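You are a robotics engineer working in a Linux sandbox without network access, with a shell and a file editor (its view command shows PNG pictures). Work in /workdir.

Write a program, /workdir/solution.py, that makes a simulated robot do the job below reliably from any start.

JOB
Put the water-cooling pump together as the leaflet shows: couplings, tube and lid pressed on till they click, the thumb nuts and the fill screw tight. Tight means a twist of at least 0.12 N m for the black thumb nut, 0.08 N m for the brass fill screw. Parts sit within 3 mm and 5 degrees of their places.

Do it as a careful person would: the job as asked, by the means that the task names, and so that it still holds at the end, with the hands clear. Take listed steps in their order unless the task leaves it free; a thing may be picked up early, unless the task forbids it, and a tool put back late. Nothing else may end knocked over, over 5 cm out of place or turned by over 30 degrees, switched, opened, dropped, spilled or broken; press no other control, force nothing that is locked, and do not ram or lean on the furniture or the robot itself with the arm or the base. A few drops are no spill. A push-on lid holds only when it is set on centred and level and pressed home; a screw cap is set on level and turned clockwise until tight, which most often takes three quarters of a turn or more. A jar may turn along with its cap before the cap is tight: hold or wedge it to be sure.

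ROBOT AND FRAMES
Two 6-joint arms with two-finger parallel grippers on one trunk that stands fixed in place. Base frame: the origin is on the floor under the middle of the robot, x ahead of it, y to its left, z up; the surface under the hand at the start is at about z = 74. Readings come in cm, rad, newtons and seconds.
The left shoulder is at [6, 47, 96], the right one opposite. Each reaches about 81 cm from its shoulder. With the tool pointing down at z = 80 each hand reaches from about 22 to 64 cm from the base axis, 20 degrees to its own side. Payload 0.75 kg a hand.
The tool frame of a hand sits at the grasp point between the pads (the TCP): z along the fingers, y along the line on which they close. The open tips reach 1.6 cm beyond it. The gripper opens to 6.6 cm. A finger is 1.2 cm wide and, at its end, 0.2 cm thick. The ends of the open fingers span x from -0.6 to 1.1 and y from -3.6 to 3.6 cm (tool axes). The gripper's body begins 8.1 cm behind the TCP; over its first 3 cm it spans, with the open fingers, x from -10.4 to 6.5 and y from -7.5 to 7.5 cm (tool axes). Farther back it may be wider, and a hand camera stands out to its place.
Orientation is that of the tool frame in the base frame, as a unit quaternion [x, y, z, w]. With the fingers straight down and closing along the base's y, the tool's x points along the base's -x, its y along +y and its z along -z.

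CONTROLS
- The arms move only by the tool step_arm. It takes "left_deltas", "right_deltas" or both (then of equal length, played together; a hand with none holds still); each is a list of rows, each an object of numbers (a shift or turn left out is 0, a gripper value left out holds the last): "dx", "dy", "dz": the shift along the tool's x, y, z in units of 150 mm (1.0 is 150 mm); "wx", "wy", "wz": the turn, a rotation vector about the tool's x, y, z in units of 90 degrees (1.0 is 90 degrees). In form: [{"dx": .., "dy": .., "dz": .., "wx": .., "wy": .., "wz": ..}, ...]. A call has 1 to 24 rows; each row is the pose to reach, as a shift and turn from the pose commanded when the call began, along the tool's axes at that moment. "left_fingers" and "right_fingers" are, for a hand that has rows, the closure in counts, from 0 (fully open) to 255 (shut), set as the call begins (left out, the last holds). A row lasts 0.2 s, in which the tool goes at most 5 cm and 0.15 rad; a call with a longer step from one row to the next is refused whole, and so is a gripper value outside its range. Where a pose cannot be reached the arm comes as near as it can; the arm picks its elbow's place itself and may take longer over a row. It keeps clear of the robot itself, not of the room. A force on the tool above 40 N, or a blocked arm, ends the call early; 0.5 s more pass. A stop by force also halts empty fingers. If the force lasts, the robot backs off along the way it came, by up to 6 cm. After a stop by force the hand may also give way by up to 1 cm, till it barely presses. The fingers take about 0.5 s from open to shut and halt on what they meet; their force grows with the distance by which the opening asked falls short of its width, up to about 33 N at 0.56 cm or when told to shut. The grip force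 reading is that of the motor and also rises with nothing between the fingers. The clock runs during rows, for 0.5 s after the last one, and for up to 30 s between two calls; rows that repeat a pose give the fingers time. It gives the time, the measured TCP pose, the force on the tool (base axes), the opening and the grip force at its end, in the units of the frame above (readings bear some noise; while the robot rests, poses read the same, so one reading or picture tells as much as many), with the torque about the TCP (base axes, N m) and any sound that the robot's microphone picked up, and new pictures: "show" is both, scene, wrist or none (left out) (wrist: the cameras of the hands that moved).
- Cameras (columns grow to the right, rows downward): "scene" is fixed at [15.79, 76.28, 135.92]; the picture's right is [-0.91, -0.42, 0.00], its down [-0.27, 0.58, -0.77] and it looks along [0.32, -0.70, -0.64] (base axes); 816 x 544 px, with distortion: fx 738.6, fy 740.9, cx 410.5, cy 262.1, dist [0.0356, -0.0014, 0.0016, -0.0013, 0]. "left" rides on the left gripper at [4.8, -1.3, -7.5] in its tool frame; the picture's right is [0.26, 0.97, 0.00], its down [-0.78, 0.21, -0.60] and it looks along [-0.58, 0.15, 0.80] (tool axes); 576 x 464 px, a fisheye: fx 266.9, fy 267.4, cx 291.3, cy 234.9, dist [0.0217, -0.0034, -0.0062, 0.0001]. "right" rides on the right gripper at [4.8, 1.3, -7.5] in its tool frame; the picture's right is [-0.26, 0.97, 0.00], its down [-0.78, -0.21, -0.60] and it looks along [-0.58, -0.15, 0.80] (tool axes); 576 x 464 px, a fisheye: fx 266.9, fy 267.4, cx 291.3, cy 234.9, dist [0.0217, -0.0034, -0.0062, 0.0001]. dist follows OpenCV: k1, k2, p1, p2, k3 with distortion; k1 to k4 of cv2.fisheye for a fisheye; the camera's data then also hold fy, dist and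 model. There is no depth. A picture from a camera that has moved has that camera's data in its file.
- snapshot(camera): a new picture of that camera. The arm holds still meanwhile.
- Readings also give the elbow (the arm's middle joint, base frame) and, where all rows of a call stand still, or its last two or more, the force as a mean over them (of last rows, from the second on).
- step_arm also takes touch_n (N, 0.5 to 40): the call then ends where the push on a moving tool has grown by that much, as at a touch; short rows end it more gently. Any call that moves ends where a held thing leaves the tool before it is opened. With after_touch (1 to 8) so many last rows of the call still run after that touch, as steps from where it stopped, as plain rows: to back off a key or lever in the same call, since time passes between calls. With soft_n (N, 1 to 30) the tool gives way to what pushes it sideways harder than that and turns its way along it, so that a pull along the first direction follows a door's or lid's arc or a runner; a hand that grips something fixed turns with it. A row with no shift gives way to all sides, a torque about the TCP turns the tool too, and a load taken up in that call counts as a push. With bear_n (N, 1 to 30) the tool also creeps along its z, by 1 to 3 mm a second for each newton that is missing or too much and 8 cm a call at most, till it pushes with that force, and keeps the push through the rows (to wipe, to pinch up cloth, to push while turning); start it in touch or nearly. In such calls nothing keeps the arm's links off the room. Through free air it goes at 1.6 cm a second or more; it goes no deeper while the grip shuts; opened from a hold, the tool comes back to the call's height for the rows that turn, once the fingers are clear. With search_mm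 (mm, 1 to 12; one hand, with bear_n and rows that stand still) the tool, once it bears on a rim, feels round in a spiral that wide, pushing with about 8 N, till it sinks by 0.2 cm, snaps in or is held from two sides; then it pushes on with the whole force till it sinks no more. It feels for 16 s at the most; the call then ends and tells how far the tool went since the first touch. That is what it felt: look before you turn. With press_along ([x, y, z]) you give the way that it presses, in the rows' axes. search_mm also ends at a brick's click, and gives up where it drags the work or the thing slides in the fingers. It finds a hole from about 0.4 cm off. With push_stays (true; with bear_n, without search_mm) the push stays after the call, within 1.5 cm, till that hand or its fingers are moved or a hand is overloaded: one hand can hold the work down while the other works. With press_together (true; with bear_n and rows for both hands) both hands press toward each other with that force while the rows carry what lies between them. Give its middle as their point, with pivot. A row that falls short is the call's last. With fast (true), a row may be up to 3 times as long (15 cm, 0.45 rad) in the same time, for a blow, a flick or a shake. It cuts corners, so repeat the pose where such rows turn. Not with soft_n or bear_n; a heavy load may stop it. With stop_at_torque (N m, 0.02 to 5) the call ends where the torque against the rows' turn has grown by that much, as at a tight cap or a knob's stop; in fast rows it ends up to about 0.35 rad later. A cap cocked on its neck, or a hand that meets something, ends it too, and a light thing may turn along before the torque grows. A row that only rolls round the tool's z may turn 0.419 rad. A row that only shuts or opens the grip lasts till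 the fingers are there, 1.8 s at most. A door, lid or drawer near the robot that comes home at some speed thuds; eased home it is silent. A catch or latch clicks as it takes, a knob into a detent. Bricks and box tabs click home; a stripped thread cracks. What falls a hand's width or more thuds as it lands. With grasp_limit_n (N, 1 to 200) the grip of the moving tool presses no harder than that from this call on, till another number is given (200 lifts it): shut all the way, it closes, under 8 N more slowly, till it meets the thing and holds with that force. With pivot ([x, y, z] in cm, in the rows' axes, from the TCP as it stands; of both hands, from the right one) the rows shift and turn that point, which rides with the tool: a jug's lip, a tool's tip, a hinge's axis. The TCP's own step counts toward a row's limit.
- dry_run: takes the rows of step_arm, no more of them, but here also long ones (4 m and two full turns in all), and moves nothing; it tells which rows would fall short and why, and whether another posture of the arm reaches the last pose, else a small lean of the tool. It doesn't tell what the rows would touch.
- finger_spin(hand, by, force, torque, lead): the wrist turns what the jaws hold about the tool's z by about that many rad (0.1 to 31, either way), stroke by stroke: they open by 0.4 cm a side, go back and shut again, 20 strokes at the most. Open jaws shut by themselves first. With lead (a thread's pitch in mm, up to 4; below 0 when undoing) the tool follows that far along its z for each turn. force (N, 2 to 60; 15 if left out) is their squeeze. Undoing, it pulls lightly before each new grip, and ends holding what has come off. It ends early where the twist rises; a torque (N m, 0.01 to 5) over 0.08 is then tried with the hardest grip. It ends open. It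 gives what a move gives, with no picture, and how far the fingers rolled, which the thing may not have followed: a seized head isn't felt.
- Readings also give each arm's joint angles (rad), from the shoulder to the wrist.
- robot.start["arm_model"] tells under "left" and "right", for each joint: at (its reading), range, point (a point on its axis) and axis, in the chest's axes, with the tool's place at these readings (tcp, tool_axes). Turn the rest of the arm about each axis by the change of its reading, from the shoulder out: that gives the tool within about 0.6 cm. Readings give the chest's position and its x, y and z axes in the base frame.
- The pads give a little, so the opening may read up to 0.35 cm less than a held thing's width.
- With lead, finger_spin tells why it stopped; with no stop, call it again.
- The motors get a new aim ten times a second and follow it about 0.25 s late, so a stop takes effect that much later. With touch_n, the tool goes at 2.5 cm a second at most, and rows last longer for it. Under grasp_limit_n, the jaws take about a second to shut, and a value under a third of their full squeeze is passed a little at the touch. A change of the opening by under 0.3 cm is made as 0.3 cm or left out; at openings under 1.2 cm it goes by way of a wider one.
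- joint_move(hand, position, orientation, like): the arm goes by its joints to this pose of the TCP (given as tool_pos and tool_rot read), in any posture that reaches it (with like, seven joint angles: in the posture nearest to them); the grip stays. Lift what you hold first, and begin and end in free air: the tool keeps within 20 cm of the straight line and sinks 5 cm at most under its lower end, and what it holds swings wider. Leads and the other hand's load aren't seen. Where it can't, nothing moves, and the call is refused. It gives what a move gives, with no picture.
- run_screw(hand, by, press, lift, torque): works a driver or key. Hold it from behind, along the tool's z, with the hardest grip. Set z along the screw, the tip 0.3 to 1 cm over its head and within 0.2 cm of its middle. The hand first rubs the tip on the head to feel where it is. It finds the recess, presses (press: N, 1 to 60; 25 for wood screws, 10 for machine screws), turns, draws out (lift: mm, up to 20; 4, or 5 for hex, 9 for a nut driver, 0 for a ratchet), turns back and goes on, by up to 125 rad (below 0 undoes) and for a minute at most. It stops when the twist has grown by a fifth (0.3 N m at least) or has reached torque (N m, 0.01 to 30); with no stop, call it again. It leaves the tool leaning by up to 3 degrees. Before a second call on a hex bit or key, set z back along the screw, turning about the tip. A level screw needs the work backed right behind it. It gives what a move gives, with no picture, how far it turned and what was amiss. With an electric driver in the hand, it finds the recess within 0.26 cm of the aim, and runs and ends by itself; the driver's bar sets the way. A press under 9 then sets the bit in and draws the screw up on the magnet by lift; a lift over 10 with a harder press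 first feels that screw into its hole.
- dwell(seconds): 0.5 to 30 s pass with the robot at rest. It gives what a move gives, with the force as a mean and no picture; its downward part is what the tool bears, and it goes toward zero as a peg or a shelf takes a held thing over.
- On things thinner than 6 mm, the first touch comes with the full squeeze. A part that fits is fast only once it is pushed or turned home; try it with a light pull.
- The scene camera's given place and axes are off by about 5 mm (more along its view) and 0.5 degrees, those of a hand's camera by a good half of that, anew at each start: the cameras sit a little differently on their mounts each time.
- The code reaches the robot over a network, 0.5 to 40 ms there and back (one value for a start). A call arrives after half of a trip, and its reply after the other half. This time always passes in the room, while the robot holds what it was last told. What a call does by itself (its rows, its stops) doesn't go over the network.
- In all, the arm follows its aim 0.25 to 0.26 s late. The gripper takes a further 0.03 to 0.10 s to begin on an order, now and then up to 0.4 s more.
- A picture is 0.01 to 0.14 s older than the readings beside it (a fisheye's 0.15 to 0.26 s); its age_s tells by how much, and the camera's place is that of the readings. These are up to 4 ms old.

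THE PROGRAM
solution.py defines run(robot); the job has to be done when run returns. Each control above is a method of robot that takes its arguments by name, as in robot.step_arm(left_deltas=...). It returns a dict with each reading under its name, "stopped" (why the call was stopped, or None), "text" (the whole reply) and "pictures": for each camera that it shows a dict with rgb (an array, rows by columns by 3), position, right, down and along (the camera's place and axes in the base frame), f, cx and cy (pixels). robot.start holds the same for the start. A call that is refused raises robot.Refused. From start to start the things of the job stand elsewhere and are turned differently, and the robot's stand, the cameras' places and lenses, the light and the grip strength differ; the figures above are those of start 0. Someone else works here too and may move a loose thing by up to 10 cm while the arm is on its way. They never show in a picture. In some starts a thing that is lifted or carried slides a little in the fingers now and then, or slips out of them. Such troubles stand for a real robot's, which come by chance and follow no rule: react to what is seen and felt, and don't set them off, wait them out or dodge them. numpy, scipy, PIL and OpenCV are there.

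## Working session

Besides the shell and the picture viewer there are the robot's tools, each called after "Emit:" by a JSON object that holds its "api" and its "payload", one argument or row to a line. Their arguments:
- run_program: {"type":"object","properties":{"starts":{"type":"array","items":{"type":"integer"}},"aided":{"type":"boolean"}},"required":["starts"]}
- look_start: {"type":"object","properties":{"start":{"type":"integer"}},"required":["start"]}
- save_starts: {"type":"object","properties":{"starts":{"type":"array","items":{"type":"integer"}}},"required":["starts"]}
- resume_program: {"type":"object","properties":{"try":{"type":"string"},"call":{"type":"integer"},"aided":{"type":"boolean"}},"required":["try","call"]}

Start 0 reads:
t: 0.0
left_tool_pos: [39.19, 14.42, 96.21]
left_tool_rot: [0.002, 1.0, 0.008, -0.007]
left_wrist_force: [0.5, -0.4, -0.7]
left_moment: [-0.02, -0.01, 0.01]
left_gripper_width: 6.59
left_finger_force: 0.1
left_joint angles: [0.777, 0.408, 0.0, 1.33, 0.0, 1.426, 0.773]
left_elbow: [18.39, 34.81, 121.21]
right_tool_pos: [36.74, -19.79, 102.15]
right_tool_rot: [-0.003, 1.0, -0.006, -0.008]
right_wrist_force: [-0.7, 0.1, -0.7]
right_moment: [0.0, -0.03, -0.02]
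right_gripper_width: 6.59
right_finger_force: 0.1
right_joint angles: [0.724, 0.19, 0.0, 1.454, 0.002, 1.517, 0.717]
right_elbow: [14.62, -39.41, 124.3]
chest position: [-0.03, 0.01, 96.01]
chest axes: [[1.0, -0.0002, 0.0], [0.0002, 1.0, 0.0], [0.0, 0.0, 1.0]]
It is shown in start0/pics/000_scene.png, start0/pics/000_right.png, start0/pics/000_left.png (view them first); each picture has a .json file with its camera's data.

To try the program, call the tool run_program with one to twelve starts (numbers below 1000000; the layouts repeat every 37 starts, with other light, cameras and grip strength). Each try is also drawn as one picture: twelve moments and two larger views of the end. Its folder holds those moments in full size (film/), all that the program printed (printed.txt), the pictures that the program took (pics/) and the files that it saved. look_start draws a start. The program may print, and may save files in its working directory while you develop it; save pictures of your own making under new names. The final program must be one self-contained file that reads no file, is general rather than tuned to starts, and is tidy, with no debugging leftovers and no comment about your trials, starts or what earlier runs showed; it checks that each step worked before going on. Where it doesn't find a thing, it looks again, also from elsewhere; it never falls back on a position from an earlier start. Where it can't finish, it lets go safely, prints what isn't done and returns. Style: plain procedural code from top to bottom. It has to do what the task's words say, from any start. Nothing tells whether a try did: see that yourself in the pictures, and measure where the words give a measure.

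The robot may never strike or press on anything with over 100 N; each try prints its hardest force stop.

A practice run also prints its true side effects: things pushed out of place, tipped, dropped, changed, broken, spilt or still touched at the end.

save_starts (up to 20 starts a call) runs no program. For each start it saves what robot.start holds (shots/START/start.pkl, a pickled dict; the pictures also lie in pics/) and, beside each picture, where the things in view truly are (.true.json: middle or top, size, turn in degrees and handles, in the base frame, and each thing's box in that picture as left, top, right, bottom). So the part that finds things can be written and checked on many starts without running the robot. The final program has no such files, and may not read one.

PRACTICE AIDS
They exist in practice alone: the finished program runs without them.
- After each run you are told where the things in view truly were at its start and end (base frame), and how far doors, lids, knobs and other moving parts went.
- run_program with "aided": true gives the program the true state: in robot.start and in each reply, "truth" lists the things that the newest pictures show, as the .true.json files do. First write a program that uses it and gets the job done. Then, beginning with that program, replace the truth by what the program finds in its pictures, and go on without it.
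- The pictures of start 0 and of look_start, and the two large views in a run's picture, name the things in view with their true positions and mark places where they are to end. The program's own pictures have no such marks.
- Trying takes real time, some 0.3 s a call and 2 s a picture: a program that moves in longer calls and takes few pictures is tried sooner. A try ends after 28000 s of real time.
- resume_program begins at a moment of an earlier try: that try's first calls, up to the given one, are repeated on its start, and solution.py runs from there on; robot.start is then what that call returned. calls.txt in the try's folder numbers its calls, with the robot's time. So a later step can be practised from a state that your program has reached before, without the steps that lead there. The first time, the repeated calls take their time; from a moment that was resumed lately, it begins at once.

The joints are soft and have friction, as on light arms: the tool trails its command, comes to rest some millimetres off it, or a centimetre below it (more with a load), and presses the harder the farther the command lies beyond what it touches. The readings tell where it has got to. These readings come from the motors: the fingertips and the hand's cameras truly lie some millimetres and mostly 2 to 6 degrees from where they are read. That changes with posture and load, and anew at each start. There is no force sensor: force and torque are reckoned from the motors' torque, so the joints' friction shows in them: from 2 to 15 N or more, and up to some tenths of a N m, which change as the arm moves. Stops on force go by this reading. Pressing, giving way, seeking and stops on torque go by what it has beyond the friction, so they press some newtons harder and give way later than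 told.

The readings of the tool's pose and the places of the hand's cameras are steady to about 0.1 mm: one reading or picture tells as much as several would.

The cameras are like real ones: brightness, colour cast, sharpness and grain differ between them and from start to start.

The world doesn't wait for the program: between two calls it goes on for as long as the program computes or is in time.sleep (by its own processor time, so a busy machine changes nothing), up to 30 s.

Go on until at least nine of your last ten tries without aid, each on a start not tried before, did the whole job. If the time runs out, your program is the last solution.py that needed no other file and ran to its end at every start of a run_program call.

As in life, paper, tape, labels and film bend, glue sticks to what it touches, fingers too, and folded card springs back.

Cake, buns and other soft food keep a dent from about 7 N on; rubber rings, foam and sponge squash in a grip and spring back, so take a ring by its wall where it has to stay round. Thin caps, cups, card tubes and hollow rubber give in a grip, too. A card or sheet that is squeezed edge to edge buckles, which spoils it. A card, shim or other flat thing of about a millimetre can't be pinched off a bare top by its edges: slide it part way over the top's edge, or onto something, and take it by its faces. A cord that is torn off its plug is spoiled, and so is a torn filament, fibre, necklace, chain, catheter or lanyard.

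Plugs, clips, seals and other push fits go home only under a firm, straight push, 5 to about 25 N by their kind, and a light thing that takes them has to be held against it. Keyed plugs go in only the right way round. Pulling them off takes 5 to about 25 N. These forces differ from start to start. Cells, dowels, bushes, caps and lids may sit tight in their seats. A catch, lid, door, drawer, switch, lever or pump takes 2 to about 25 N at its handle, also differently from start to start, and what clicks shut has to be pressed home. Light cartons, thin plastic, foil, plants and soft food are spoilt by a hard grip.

```bash
cd /workdir; ls -laR . | head -60; cat start0/pics/*.json; nproc; free -g; python3 -c "import cv2, scipy, numpy; print(cv2.__version__, scipy.__version__, numpy.__version__)"
```

```text
.:
total 16
drwxr-xr-x  4 agent agent 4096 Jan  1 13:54 .
drwxr-xr-x 22 root  root  4096 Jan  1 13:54 ..
drwxr-xr-x  2 agent agent 4096 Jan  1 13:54 pics
drwxr-xr-x  3 agent agent 4096 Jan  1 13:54 start0

./pics:
total 8
drwxr-xr-x 2 agent agent 4096 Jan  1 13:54 .
drwxr-xr-x 4 agent agent 4096 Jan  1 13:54 ..

./start0:
total 12
drwxr-xr-x 3 agent agent 4096 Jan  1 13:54 .
drwxr-xr-x 4 agent agent 4096 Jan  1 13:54 ..
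drwxr-xr-x 2 agent agent 4096 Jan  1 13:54 pics

./start0/pics:
total 1364
drwxr-xr-x 2 agent agent   4096 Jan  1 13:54 .
drwxr-xr-x 3 agent agent   4096 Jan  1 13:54 ..
-rw-r--r-- 1 agent agent    271 Jan  1  1970 000_left.json
-rw-r--r-- 1 agent agent 363666 Jan  1  1970 000_left.png
-rw-r--r-- 1 agent agent    275 Jan  1  1970 000_right.json
-rw-r--r-- 1 agent agent 425508 Jan  1  1970 000_right.png
-rw-r--r-- 1 agent agent    276 Jan  1  1970 000_scene.json
-rw-r--r-- 1 agent agent 583651 Jan  1  1970 000_scene.png
{"position": [34.42, 13.05, 103.74], "right": [-0.2522, 0.9675, 0.0183], "down": [0.7853, 0.1937, 0.588], "along": [0.5653, 0.1626, -0.8086], "f": 266.9, "cx": 291.3, "cy": 234.9, "fy": 267.4, "dist": [0.0217, -0.0034, -0.0062, 0.0001], "model": "fisheye", "age_s": 0.26}{"position": [32.08, -18.46, 109.7], "right": [0.2512, 0.9678, -0.0167], "down": [0.7861, -0.1938, 0.5871], "along": [0.5649, -0.1606, -0.8094], "f": 266.9, "cx": 291.3, "cy": 234.9, "fy": 267.4, "dist": [0.0217, -0.0034, -0.0062, 0.0001], "model": "fisheye", "age_s": 0.206}{"position": [15.79, 76.28, 135.92], "right": [-0.9091, -0.4166, 0.0], "down": [-0.2667, 0.5819, -0.7683], "along": [0.3201, -0.6985, -0.6401], "f": 738.6, "cx": 410.5, "cy": 262.1, "fy": 740.9, "dist": [0.0356, -0.0014, 0.0016, -0.0013, 0], "model": "radial", "age_s": 0.107}2
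               total        used        free      shared  buff/cache   available
Mem:               3           0           3           0           0           3
Swap:              0           0           0
4.12.0 1.16.1 2.3.5
```

View /workdir/start0/pics/000_scene.png

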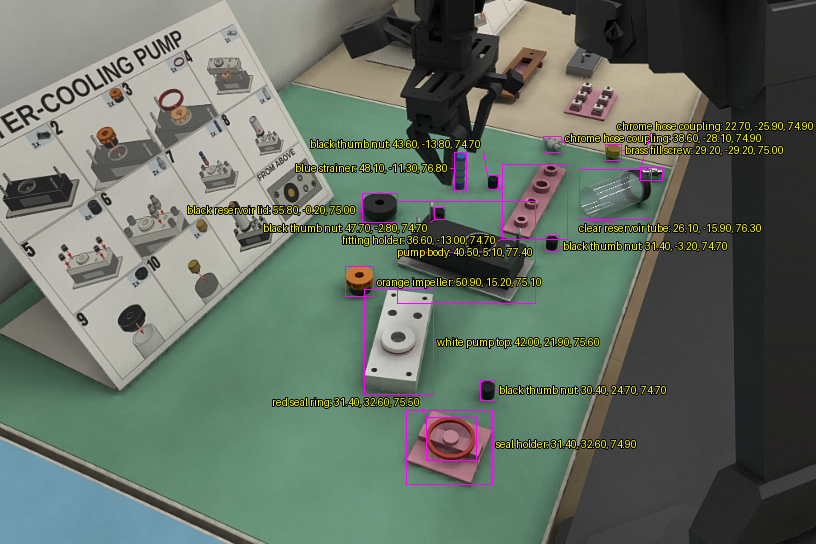

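View /workdir/start0/pics/000_right.png

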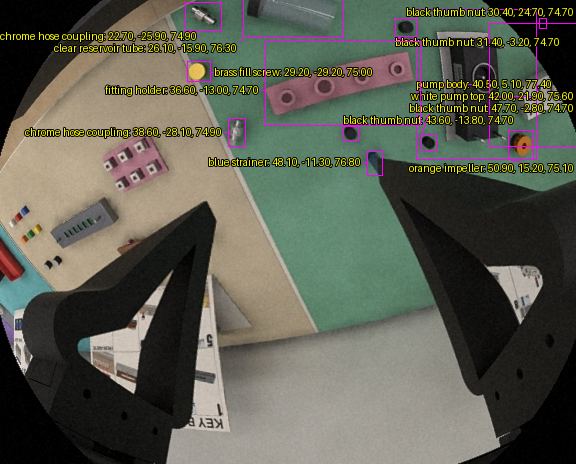

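View /workdir/start0/pics/000_left.png

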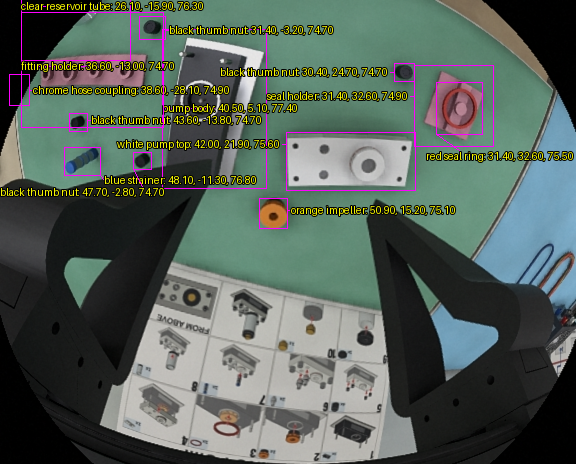

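Emit:
{"api": "save_starts", "payload": {
  "starts": [0,1,2,3,4,5,6,7,8,9,10,11,12,13,14,15,16,17,18,19]
}}

```text
shots/0: start.pkl, pics/000_scene.true.json, pics/000_right.true.json, pics/000_left.true.json
shots/1: start.pkl, pics/000_scene.true.json, pics/000_right.true.json, pics/000_left.true.json
shots/2: start.pkl, pics/000_scene.true.json, pics/000_right.true.json, pics/000_left.true.json
shots/3: start.pkl, pics/000_scene.true.json, pics/000_right.true.json, pics/000_left.true.json
shots/4: start.pkl, pics/000_scene.true.json, pics/000_right.true.json, pics/000_left.true.json
shots/5: start.pkl, pics/000_scene.true.json, pics/000_right.true.json, pics/000_left.true.json
shots/6: start.pkl, pics/000_scene.true.json, pics/000_right.true.json, pics/000_left.true.json
shots/7: start.pkl, pics/000_scene.true.json, pics/000_right.true.json, pics/000_left.true.json
shots/8: start.pkl, pics/000_scene.true.json, pics/000_right.true.json, pics/000_left.true.json
shots/9: start.pkl, pics/000_scene.true.json, pics/000_right.true.json, pics/000_left.true.json
shots/10: start.pkl, pics/000_scene.true.json, pics/000_right.true.json, pics/000_left.true.json
shots/11: start.pkl, pics/000_scene.true.json, pics/000_right.true.json, pics/000_left.true.json
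shots/12: start.pkl, pics/000_scene.true.json, pics/000_right.true.json, pics/000_left.true.json
shots/13: start.pkl, pics/000_scene.true.json, pics/000_right.true.json, pics/000_left.true.json
shots/14: start.pkl, pics/000_scene.true.json, pics/000_right.true.json, pics/000_left.true.json
shots/15: start.pkl, pics/000_scene.true.json, pics/000_right.true.json, pics/000_left.true.json
shots/16: start.pkl, pics/000_scene.true.json, pics/000_right.true.json, pics/000_left.true.json
shots/17: start.pkl, pics/000_scene.true.json, pics/000_right.true.json, pics/000_left.true.json
shots/18: start.pkl, pics/000_scene.true.json, pics/000_right.true.json, pics/000_left.true.json
shots/19: start.pkl, pics/000_scene.true.json, pics/000_right.true.json, pics/000_left.true.json
```

```bash
cd /workdir; ls -R shots/0; cat shots/0/pics/000_scene.true.json; python3 -c "
import pickle
d=pickle.load(open('shots/0/start.pkl','rb'))
for k,v in d.items():
    if k=='pictures':
        for c,p in v.items(): print(c,{a:(b if a!='rgb' else b.shape) for a,b in p.items()})
    else: print(k,repr(v))
"
```

```text
shots/0:
pics
start.pkl

shots/0/pics:
000_left.json
000_left.png
000_left.true.json
000_right.json
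000_right.png
000_right.true.json
000_scene.json
000_scene.png
000_scene.true.json
{"time_s": 0.0, "things": [{"name": "pump body", "centre": [40.5, 5.1, 77.4], "size": [16.0, 8.8, 6.9], "yaw": -3.0, "tilt": 0, "foot_top_z": [74.0, 80.9], "box": [397, 201, 535, 303]}, {"name": "orange impeller", "centre": [50.9, 15.2, 75.1], "size": [3.4, 3.4, 2.3], "yaw": 76.0, "tilt": 0, "foot_top_z": [74.0, 76.3], "box": [345, 266, 373, 296]}, {"name": "red seal ring", "centre": [31.4, 32.6, 75.5], "size": [4.9, 4.8, 0.4], "yaw": -88.0, "tilt": 0, "foot_top_z": [75.3, 75.7], "box": [426, 417, 476, 460]}, {"name": "white pump top", "centre": [42.0, 21.9, 75.6], "size": [14.0, 5.6, 3.2], "yaw": -74.0, "tilt": 0, "foot_top_z": [74.0, 77.2], "box": [364, 289, 433, 394]}, {"name": "blue strainer", "centre": [48.1, -11.3, 76.8], "size": [1.6, 1.6, 5.6], "yaw": -36.0, "tilt": 0, "foot_top_z": [74.0, 79.6], "box": [454, 152, 466, 190]}, {"name": "black thumb nut", "centre": [43.6, -13.8, 74.7], "size": [1.6, 1.6, 1.5], "yaw": 34.0, "tilt": 0, "foot_top_z": [74.0, 75.5], "box": [487, 175, 498, 189]}, {"name": "black thumb nut", "centre": [47.7, -2.8, 74.7], "size": [1.6, 1.6, 1.5], "yaw": 103.0, "tilt": 0, "foot_top_z": [74.0, 75.5], "box": [434, 207, 445, 219]}, {"name": "black thumb nut", "centre": [30.4, 24.7, 74.7], "size": [1.6, 1.6, 1.5], "yaw": 179.0, "tilt": 0, "foot_top_z": [74.0, 75.5], "box": [480, 380, 495, 400]}, {"name": "black thumb nut", "centre": [31.4, -3.2, 74.7], "size": [1.6, 1.6, 1.5], "yaw": -149.0, "tilt": 0, "foot_top_z": [74.0, 75.5], "box": [545, 235, 559, 251]}, {"name": "chrome hose coupling", "centre": [38.6, -28.1, 74.9], "size": [1.8, 1.8, 3.5], "yaw": -37.0, "tilt": 90, "foot_top_z": [74.0, 75.8], "box": [543, 136, 561, 152]}, {"name": "chrome hose coupling", "centre":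 [22.7, -25.9, 74.9], "size": [1.8, 1.8, 3.5], "yaw": 29.0, "tilt": 90, "foot_top_z": [74.0, 75.8], "box": [640, 167, 662, 180]}, {"name": "clear reservoir tube", "centre": [26.1, -15.9, 76.3], "size": [4.9, 4.8, 9.0], "yaw": 144.0, "tilt": 91, "foot_top_z": [73.9, 78.8], "box": [579, 169, 651, 219]}, {"name": "black reservoir lid", "centre": [55.8, -0.2, 75.0], "size": [4.9, 4.9, 2.1], "yaw": 7.0, "tilt": 0, "foot_top_z": [74.0, 76.1], "box": [362, 193, 397, 222]}, {"name": "brass fill screw", "centre": [29.2, -29.2, 75.0], "size": [2.2, 2.2, 2.0], "yaw": -151.0, "tilt": 0, "foot_top_z": [74.0, 76.0], "box": [605, 144, 621, 160]}, {"name": "fitting holder", "centre": [36.6, -13.0, 74.7], "size": [19.0, 4.0, 1.4], "yaw": -90.0, "tilt": 0, "foot_top_z": [74.0, 75.4], "box": [502, 164, 567, 239]}, {"name": "seal holder", "centre": [31.4, 32.6, 74.9], "size": [6.8, 6.8, 1.8], "yaw": -88.0, "tilt": 0, "foot_top_z": [74.0, 75.8], "box": [406, 410, 492, 484]}]}stopped None
text 't: 0.0\nleft_tool_pos: [39.19, 14.42, 96.21]\nleft_tool_rot: [0.002, 1.0, 0.008, -0.007]\nleft_wrist_force: [0.5, -0.4, -0.7]\nleft_moment: [-0.02, -0.01, 0.01]\nleft_gripper_width: 6.59\nleft_finger_force: 0.1\nleft_joint angles: [0.777, 0.408, 0.0, 1.33, 0.0, 1.426, 0.773]\nleft_elbow: [18.39, 34.81, 121.21]\nright_tool_pos: [36.74, -19.79, 102.15]\nright_tool_rot: [-0.003, 1.0, -0.006, -0.008]\nright_wrist_force: [-0.7, 0.1, -0.7]\nright_moment: [0.0, -0.03, -0.02]\nright_gripper_width: 6.59\nright_finger_force: 0.1\nright_joint angles: [0.724, 0.19, 0.0, 1.454, 0.002, 1.517, 0.717]\nright_elbow: [14.62, -39.41, 124.3]\nchest position: [-0.03, 0.01, 96.01]\nchest axes: [[1.0, -0.0002, 0.0], [0.0002, 1.0, 0.0], [0.0, 0.0, 1.0]]'
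t 0.0
left_tool_pos [39.19, 14.42, 96.21]
left_tool_rot [0.002, 1.0, 0.008, -0.007]
left_wrist_force [0.5, -0.4, -0.7]
left_moment [-0.02, -0.01, 0.01]
left_gripper_width 6.59
left_finger_force 0.1
left_joint angles [0.777, 0.408, 0.0, 1.33, 0.0, 1.426, 0.773]
left_elbow [18.39, 34.81, 121.21]
right_tool_pos [36.74, -19.79, 102.15]
right_tool_rot [-0.003, 1.0, -0.006, -0.008]
right_wrist_force [-0.7, 0.1, -0.7]
right_moment [0.0, -0.03, -0.02]
right_gripper_width 6.59
right_finger_force 0.1
right_joint angles [0.724, 0.19, 0.0, 1.454, 0.002, 1.517, 0.717]
right_elbow [14.62, -39.41, 124.3]
chest position [-0.03, 0.01, 96.01]
chest axes [[1.0, -0.0002, 0.0], [0.0002, 1.0, 0.0], [0.0, 0.0, 1.0]]
scene {'position': array([ 15.79,  76.28, 135.92]), 'right': array([-0.9091, -0.4166,  0.    ]), 'down': array([-0.2667,  0.5819, -0.7683]), 'along': array([ 0.3201, -0.6985, -0.6401]), 'f': 738.6, 'cx': 410.5, 'cy': 262.1, 'fy': 740.9, 'dist': array([ 0.0356, -0.0014,  0.0016, -0.0013,  0.    ]), 'model': 'radial', 'age_s': 0.107, 'rgb': (544, 816, 3)}
right {'position': array([ 32.08, -18.46, 109.7 ]), 'right': array([ 0.2512,  0.9678, -0.0167]), 'down': array([ 0.7861, -0.1938,  0.5871]), 'along': array([ 0.5649, -0.1606, -0.8094]), 'f': 266.9, 'cx': 291.3, 'cy': 234.9, 'fy': 267.4, 'dist': array([ 0.0217, -0.0034, -0.0062,  0.0001]), 'model': 'fisheye', 'age_s': 0.206, 'rgb': (464, 576, 3)}
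left {'position': array([ 34.42,  13.05, 103.74]), 'right': array([-0.2522,  0.9675,  0.0183]), 'down': array([0.7853, 0.1937, 0.588 ]), 'along': array([ 0.5653,  0.1626, -0.8086]), 'f': 266.9, 'cx': 291.3, 'cy': 234.9, 'fy': 267.4, 'dist': array([ 0.0217, -0.0034, -0.0062,  0.0001]), 'model': 'fisheye', 'age_s': 0.26, 'rgb': (464, 576, 3)}
arm_model {'left': {'at': [0.7765, 0.40771, 0.00017, 1.33012, -0.0007, 1.42611, 0.77248], 'range': [[-3.05433, 3.05433], [-1.81514, 1.22173], [0.0, 0.0], [0.03491, 3.10669], [-3.05433, 3.05433], [-1.8326, 2.19911], [-3.05433, 3.05433]], 'point': [[6.0, 47.0, -4.81], [6.0, 47.0, 0.0], [6.0, 47.0, 0.0], [18.38, 34.83, 25.18], [32.45, 21.01, 21.86], [39.49, 14.1, 20.19], [39.33, 14.27, 9.72]], 'axis': [[0.0, 0.0, -1.0], [0.7008, 0.7134, 0.0], [0.0, 0.0, 0.0], [0.7008, 0.7134, 0.0], [-0.7035, 0.691, 0.1662], [0.7008, 0.7133, 0.0006], [0.0155, -0.0161, 0.9998]], 'slides': [False, False, False, False, False, False, False], 'tcp': [39.19, 14.43, 0.22], 'tool_axes': [[-0.9999, 0.0032, 0.0148], [0.0034, 0.9999, 0.0161], [-0.0147, 0.0161, -0.9998]]}, 'right': {'at': [0.72379, 0.19059, 0.00017, 1.45368, 0.0014, 1.51739, 0.71768], 'range': [[-3.05433, 3.05433], [-1.81514, 1.22173], [0.0, 0.0], [0.03491, 3.10669], [-3.05433, 3.05433], [-1.8326, 2.19911], [-3.05433, 3.05433]], 'point': [[6.0, -47.0, -4.8], [6.0, -47.0, 0.0], [6.0, -47.0, 0.0], [14.64, -39.36, 28.33], [29.59, -26.16, 26.86], [37.06, -19.55, 26.13], [36.89, -19.68, 15.66]], 'axis': [[0.0, 0.0, 1.0], [-0.6622, 0.7493, 0.0], [0.0, 0.0, 0.0], [-0.6622, 0.7493, 0.0], [0.7473, 0.6604, -0.0734], [-0.6621, 0.7494, 0.0013], [-0.0158, -0.0122, -0.9998]], 'slides': [False, False, False, False, False, False, False], 'tcp': [36.75, -19.8, 6.16], 'tool_axes': [[-0.9999, -0.0052, 0.0151], [-0.0054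, 0.9999, -0.0122], [-0.0151, -0.0122, -0.9998]]}}
```

```bash
cd /workdir; mkdir -p v; python3 -c "
import cv2,numpy as np
im=cv2.imread('shots/0/pics/000_scene.png')
cv2.imwrite('v/a.png',cv2.resize(im[0:400,0:350],None,fx=3.5,fy=3.5,interpolation=cv2.INTER_CUBIC))
cv2.imwrite('v/b.png',cv2.resize(im[120:500,320:700],None,fx=3.5,fy=3.5,interpolation=cv2.INTER_CUBIC))
for k in range(2):
  ims=[cv2.imread(f'shots/{i}/pics/000_scene.png') for i in range(1+6*k,7+6*k)]
  cv2.imwrite(f'v/m{k}.png',np.vstack([np.hstack(ims[i:i+2]) for i in (0,2,4)]))
"
```

```text
(no output)
```

View /workdir/v/a.png

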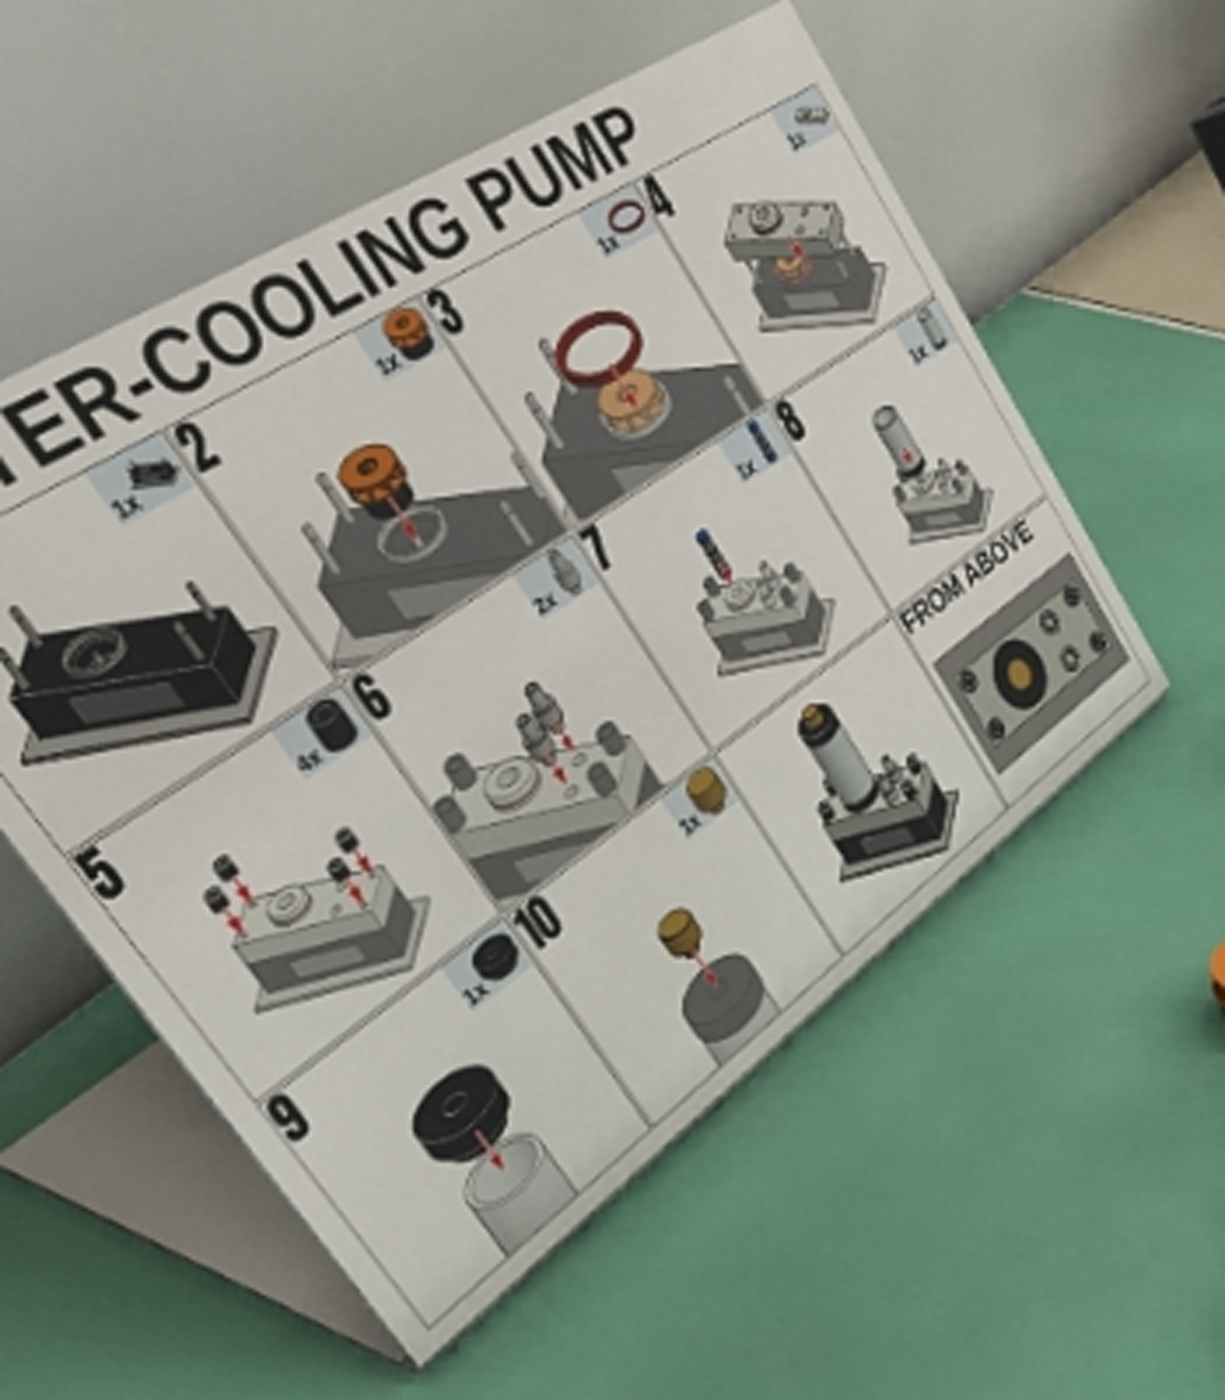

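View /workdir/v/b.png

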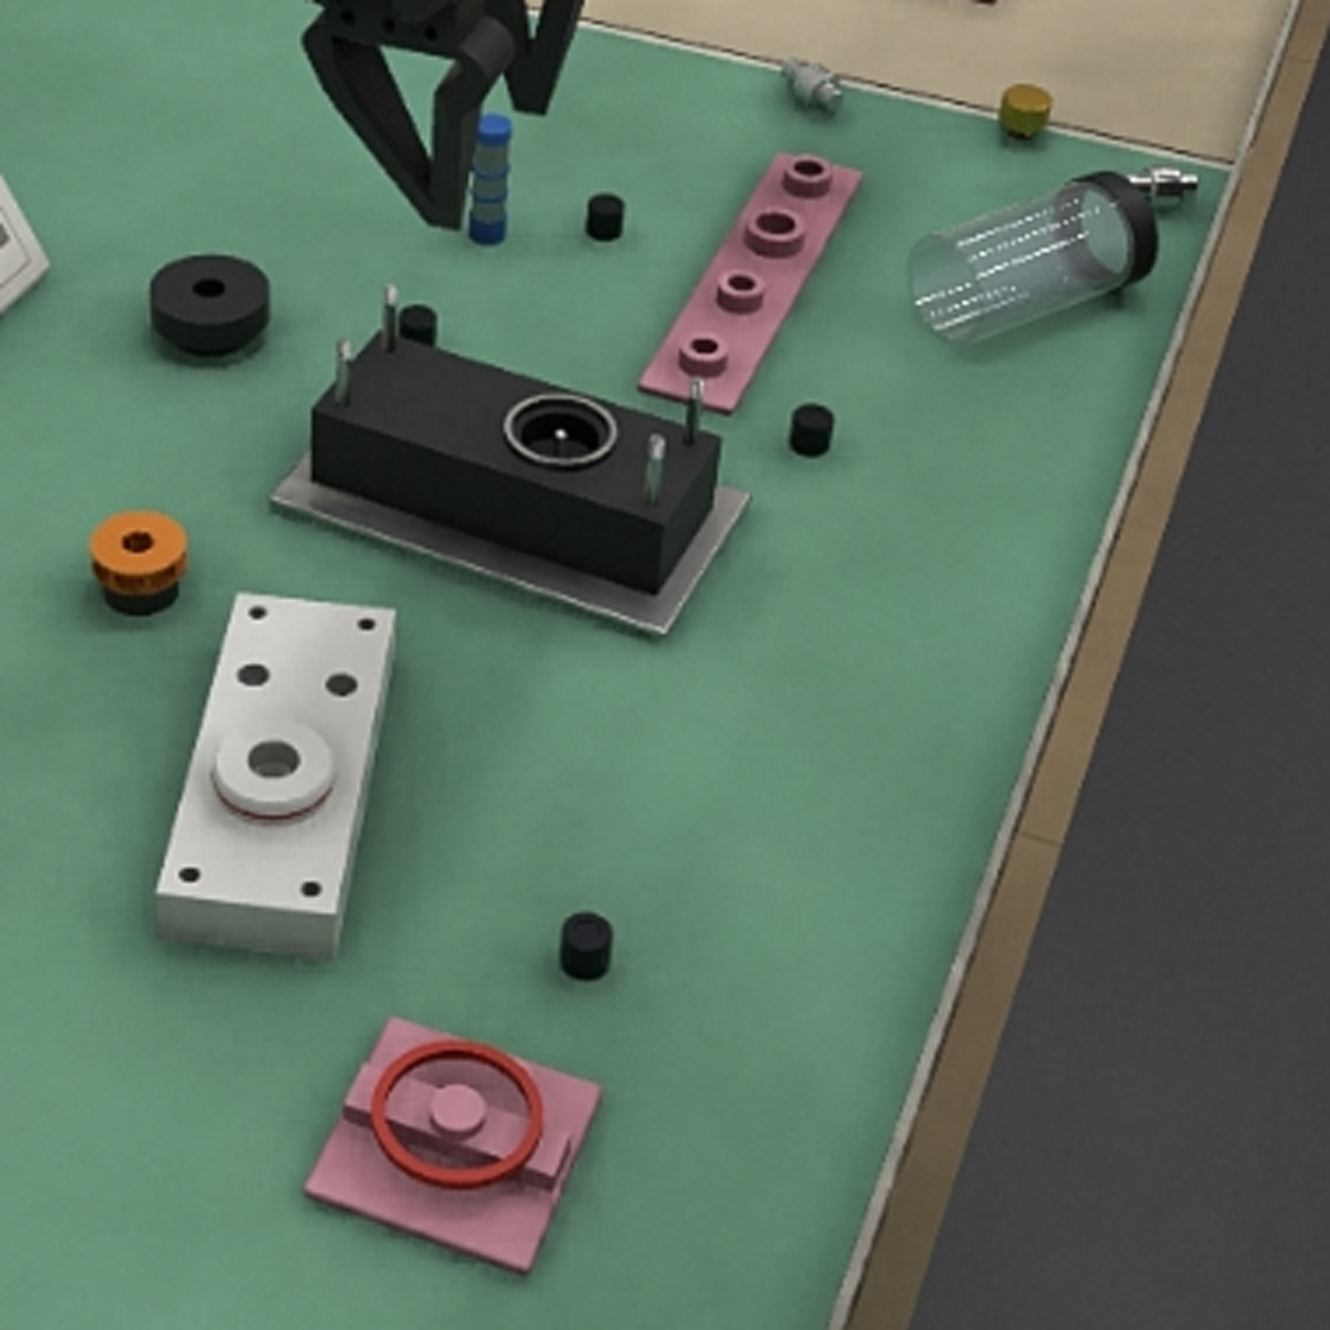

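View /workdir/v/m0.png

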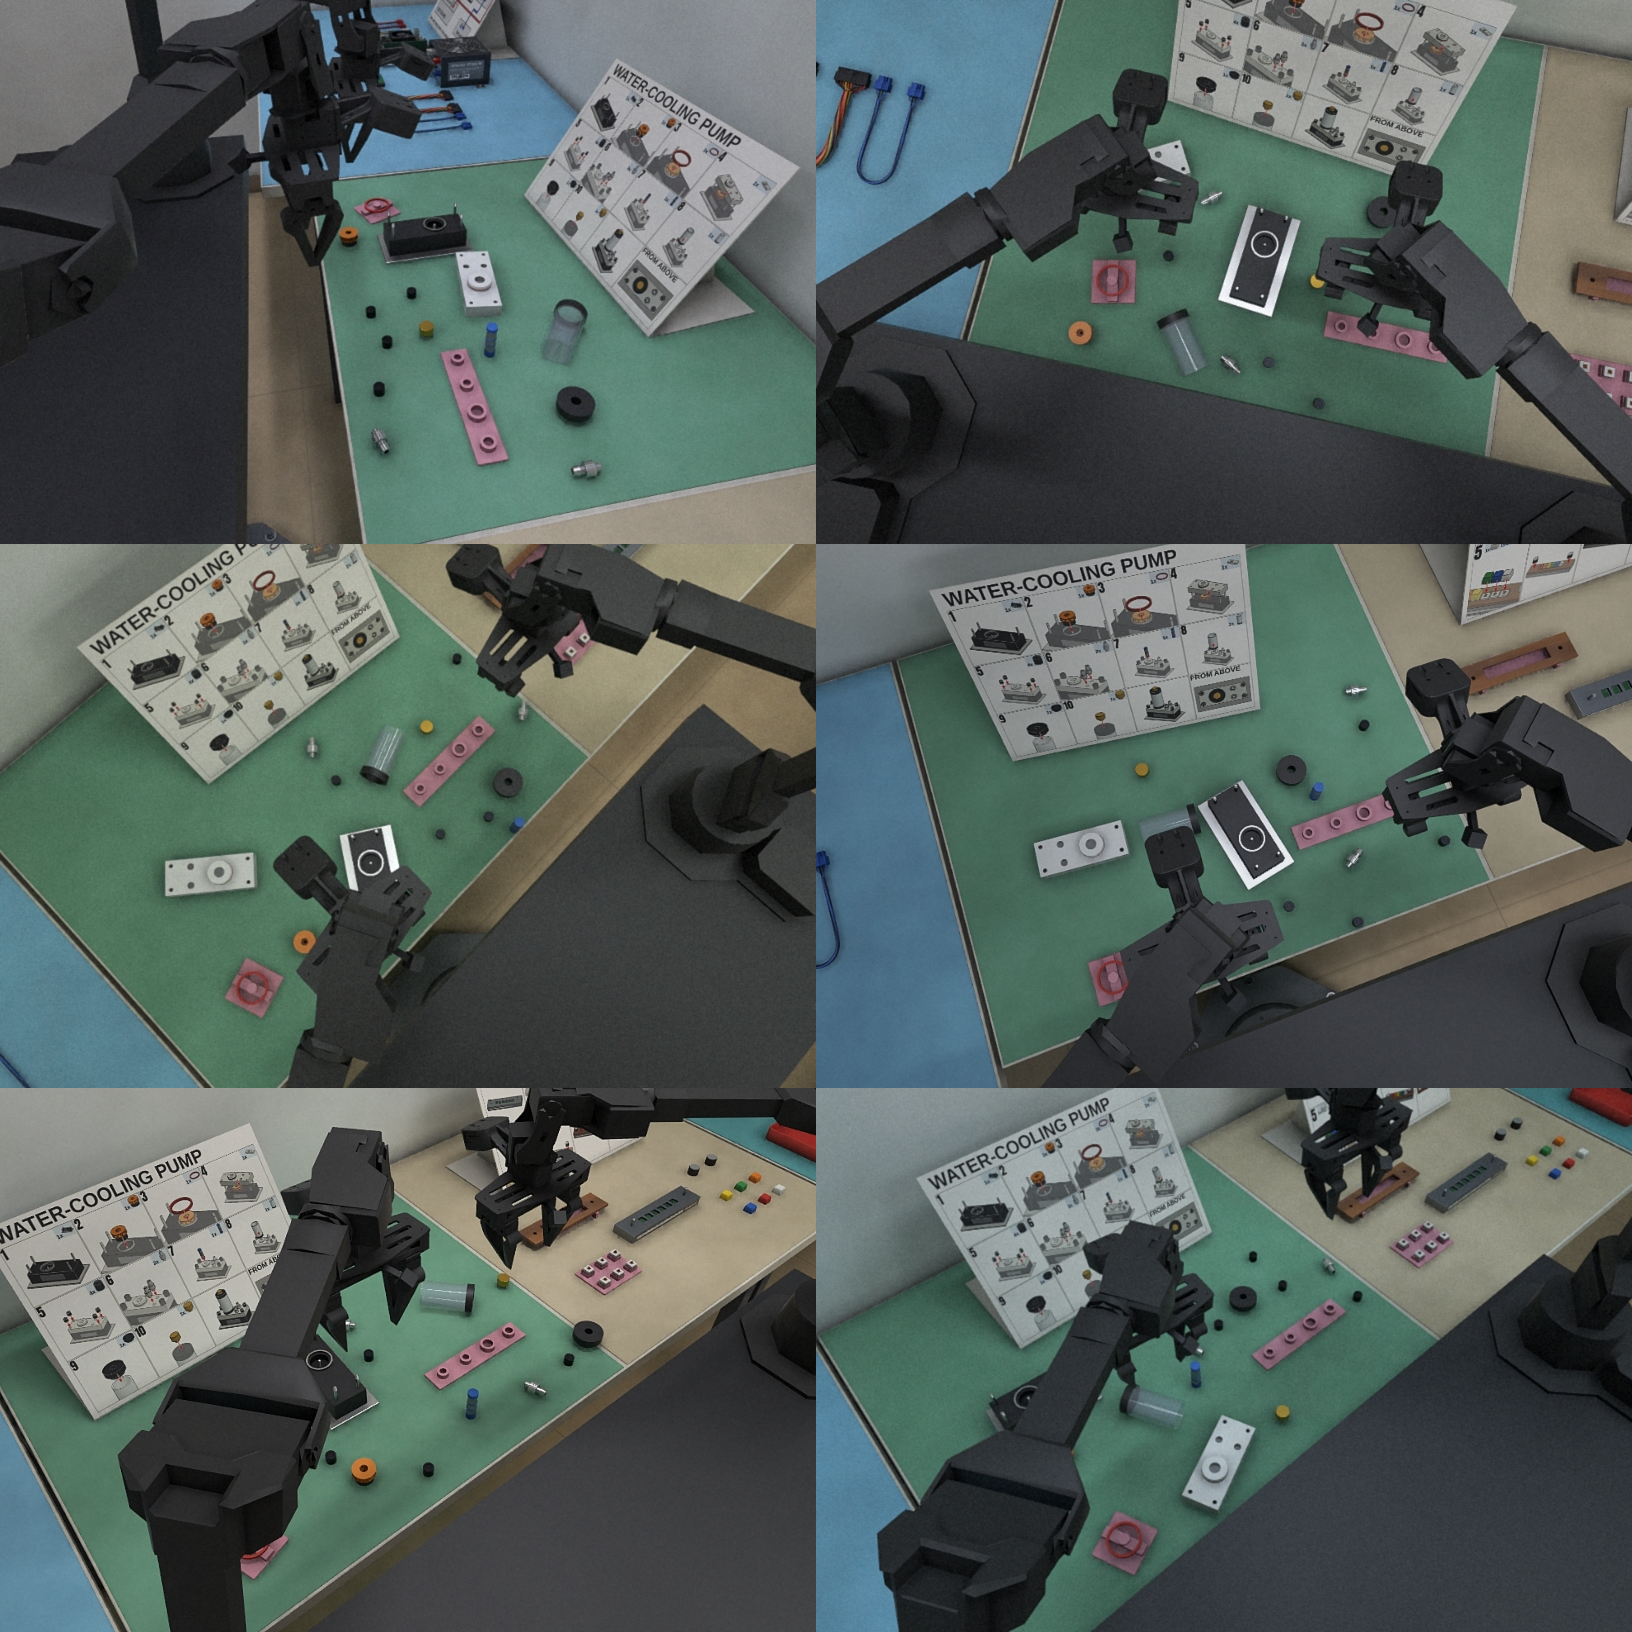

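Emit:
{"api": "save_starts", "payload": {
  "starts": [20,21,22,23,24,25,26,27,28,29,30,31,32,33,34,35,36,37,38,74]
}}

```text
shots/20: start.pkl, pics/000_scene.true.json, pics/000_right.true.json, pics/000_left.true.json
shots/21: start.pkl, pics/000_scene.true.json, pics/000_right.true.json, pics/000_left.true.json
shots/22: start.pkl, pics/000_scene.true.json, pics/000_right.true.json, pics/000_left.true.json
shots/23: start.pkl, pics/000_scene.true.json, pics/000_right.true.json, pics/000_left.true.json
shots/24: start.pkl, pics/000_scene.true.json, pics/000_right.true.json, pics/000_left.true.json
shots/25: start.pkl, pics/000_scene.true.json, pics/000_right.true.json, pics/000_left.true.json
shots/26: start.pkl, pics/000_scene.true.json, pics/000_right.true.json, pics/000_left.true.json
shots/27: start.pkl, pics/000_scene.true.json, pics/000_right.true.json, pics/000_left.true.json
shots/28: start.pkl, pics/000_scene.true.json, pics/000_right.true.json, pics/000_left.true.json
shots/29: start.pkl, pics/000_scene.true.json, pics/000_right.true.json, pics/000_left.true.json
shots/30: start.pkl, pics/000_scene.true.json, pics/000_right.true.json, pics/000_left.true.json
shots/31: start.pkl, pics/000_scene.true.json, pics/000_right.true.json, pics/000_left.true.json
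shots/32: start.pkl, pics/000_scene.true.json, pics/000_right.true.json, pics/000_left.true.json
shots/33: start.pkl, pics/000_scene.true.json, pics/000_right.true.json, pics/000_left.true.json
shots/34: start.pkl, pics/000_scene.true.json, pics/000_right.true.json, pics/000_left.true.json
shots/35: start.pkl, pics/000_scene.true.json, pics/000_right.true.json, pics/000_left.true.json
shots/36: start.pkl, pics/000_scene.true.json, pics/000_right.true.json, pics/000_left.true.json
shots/37: start.pkl, pics/000_scene.true.json, pics/000_right.true.json, pics/000_left.true.json
shots/38: start.pkl, pics/000_scene.true.json, pics/000_right.true.json, pics/000_left.true.json
shots/74: start.pkl, pics/000_scene.true.json, pics/000_right.true.json, pics/000_left.true.json
```

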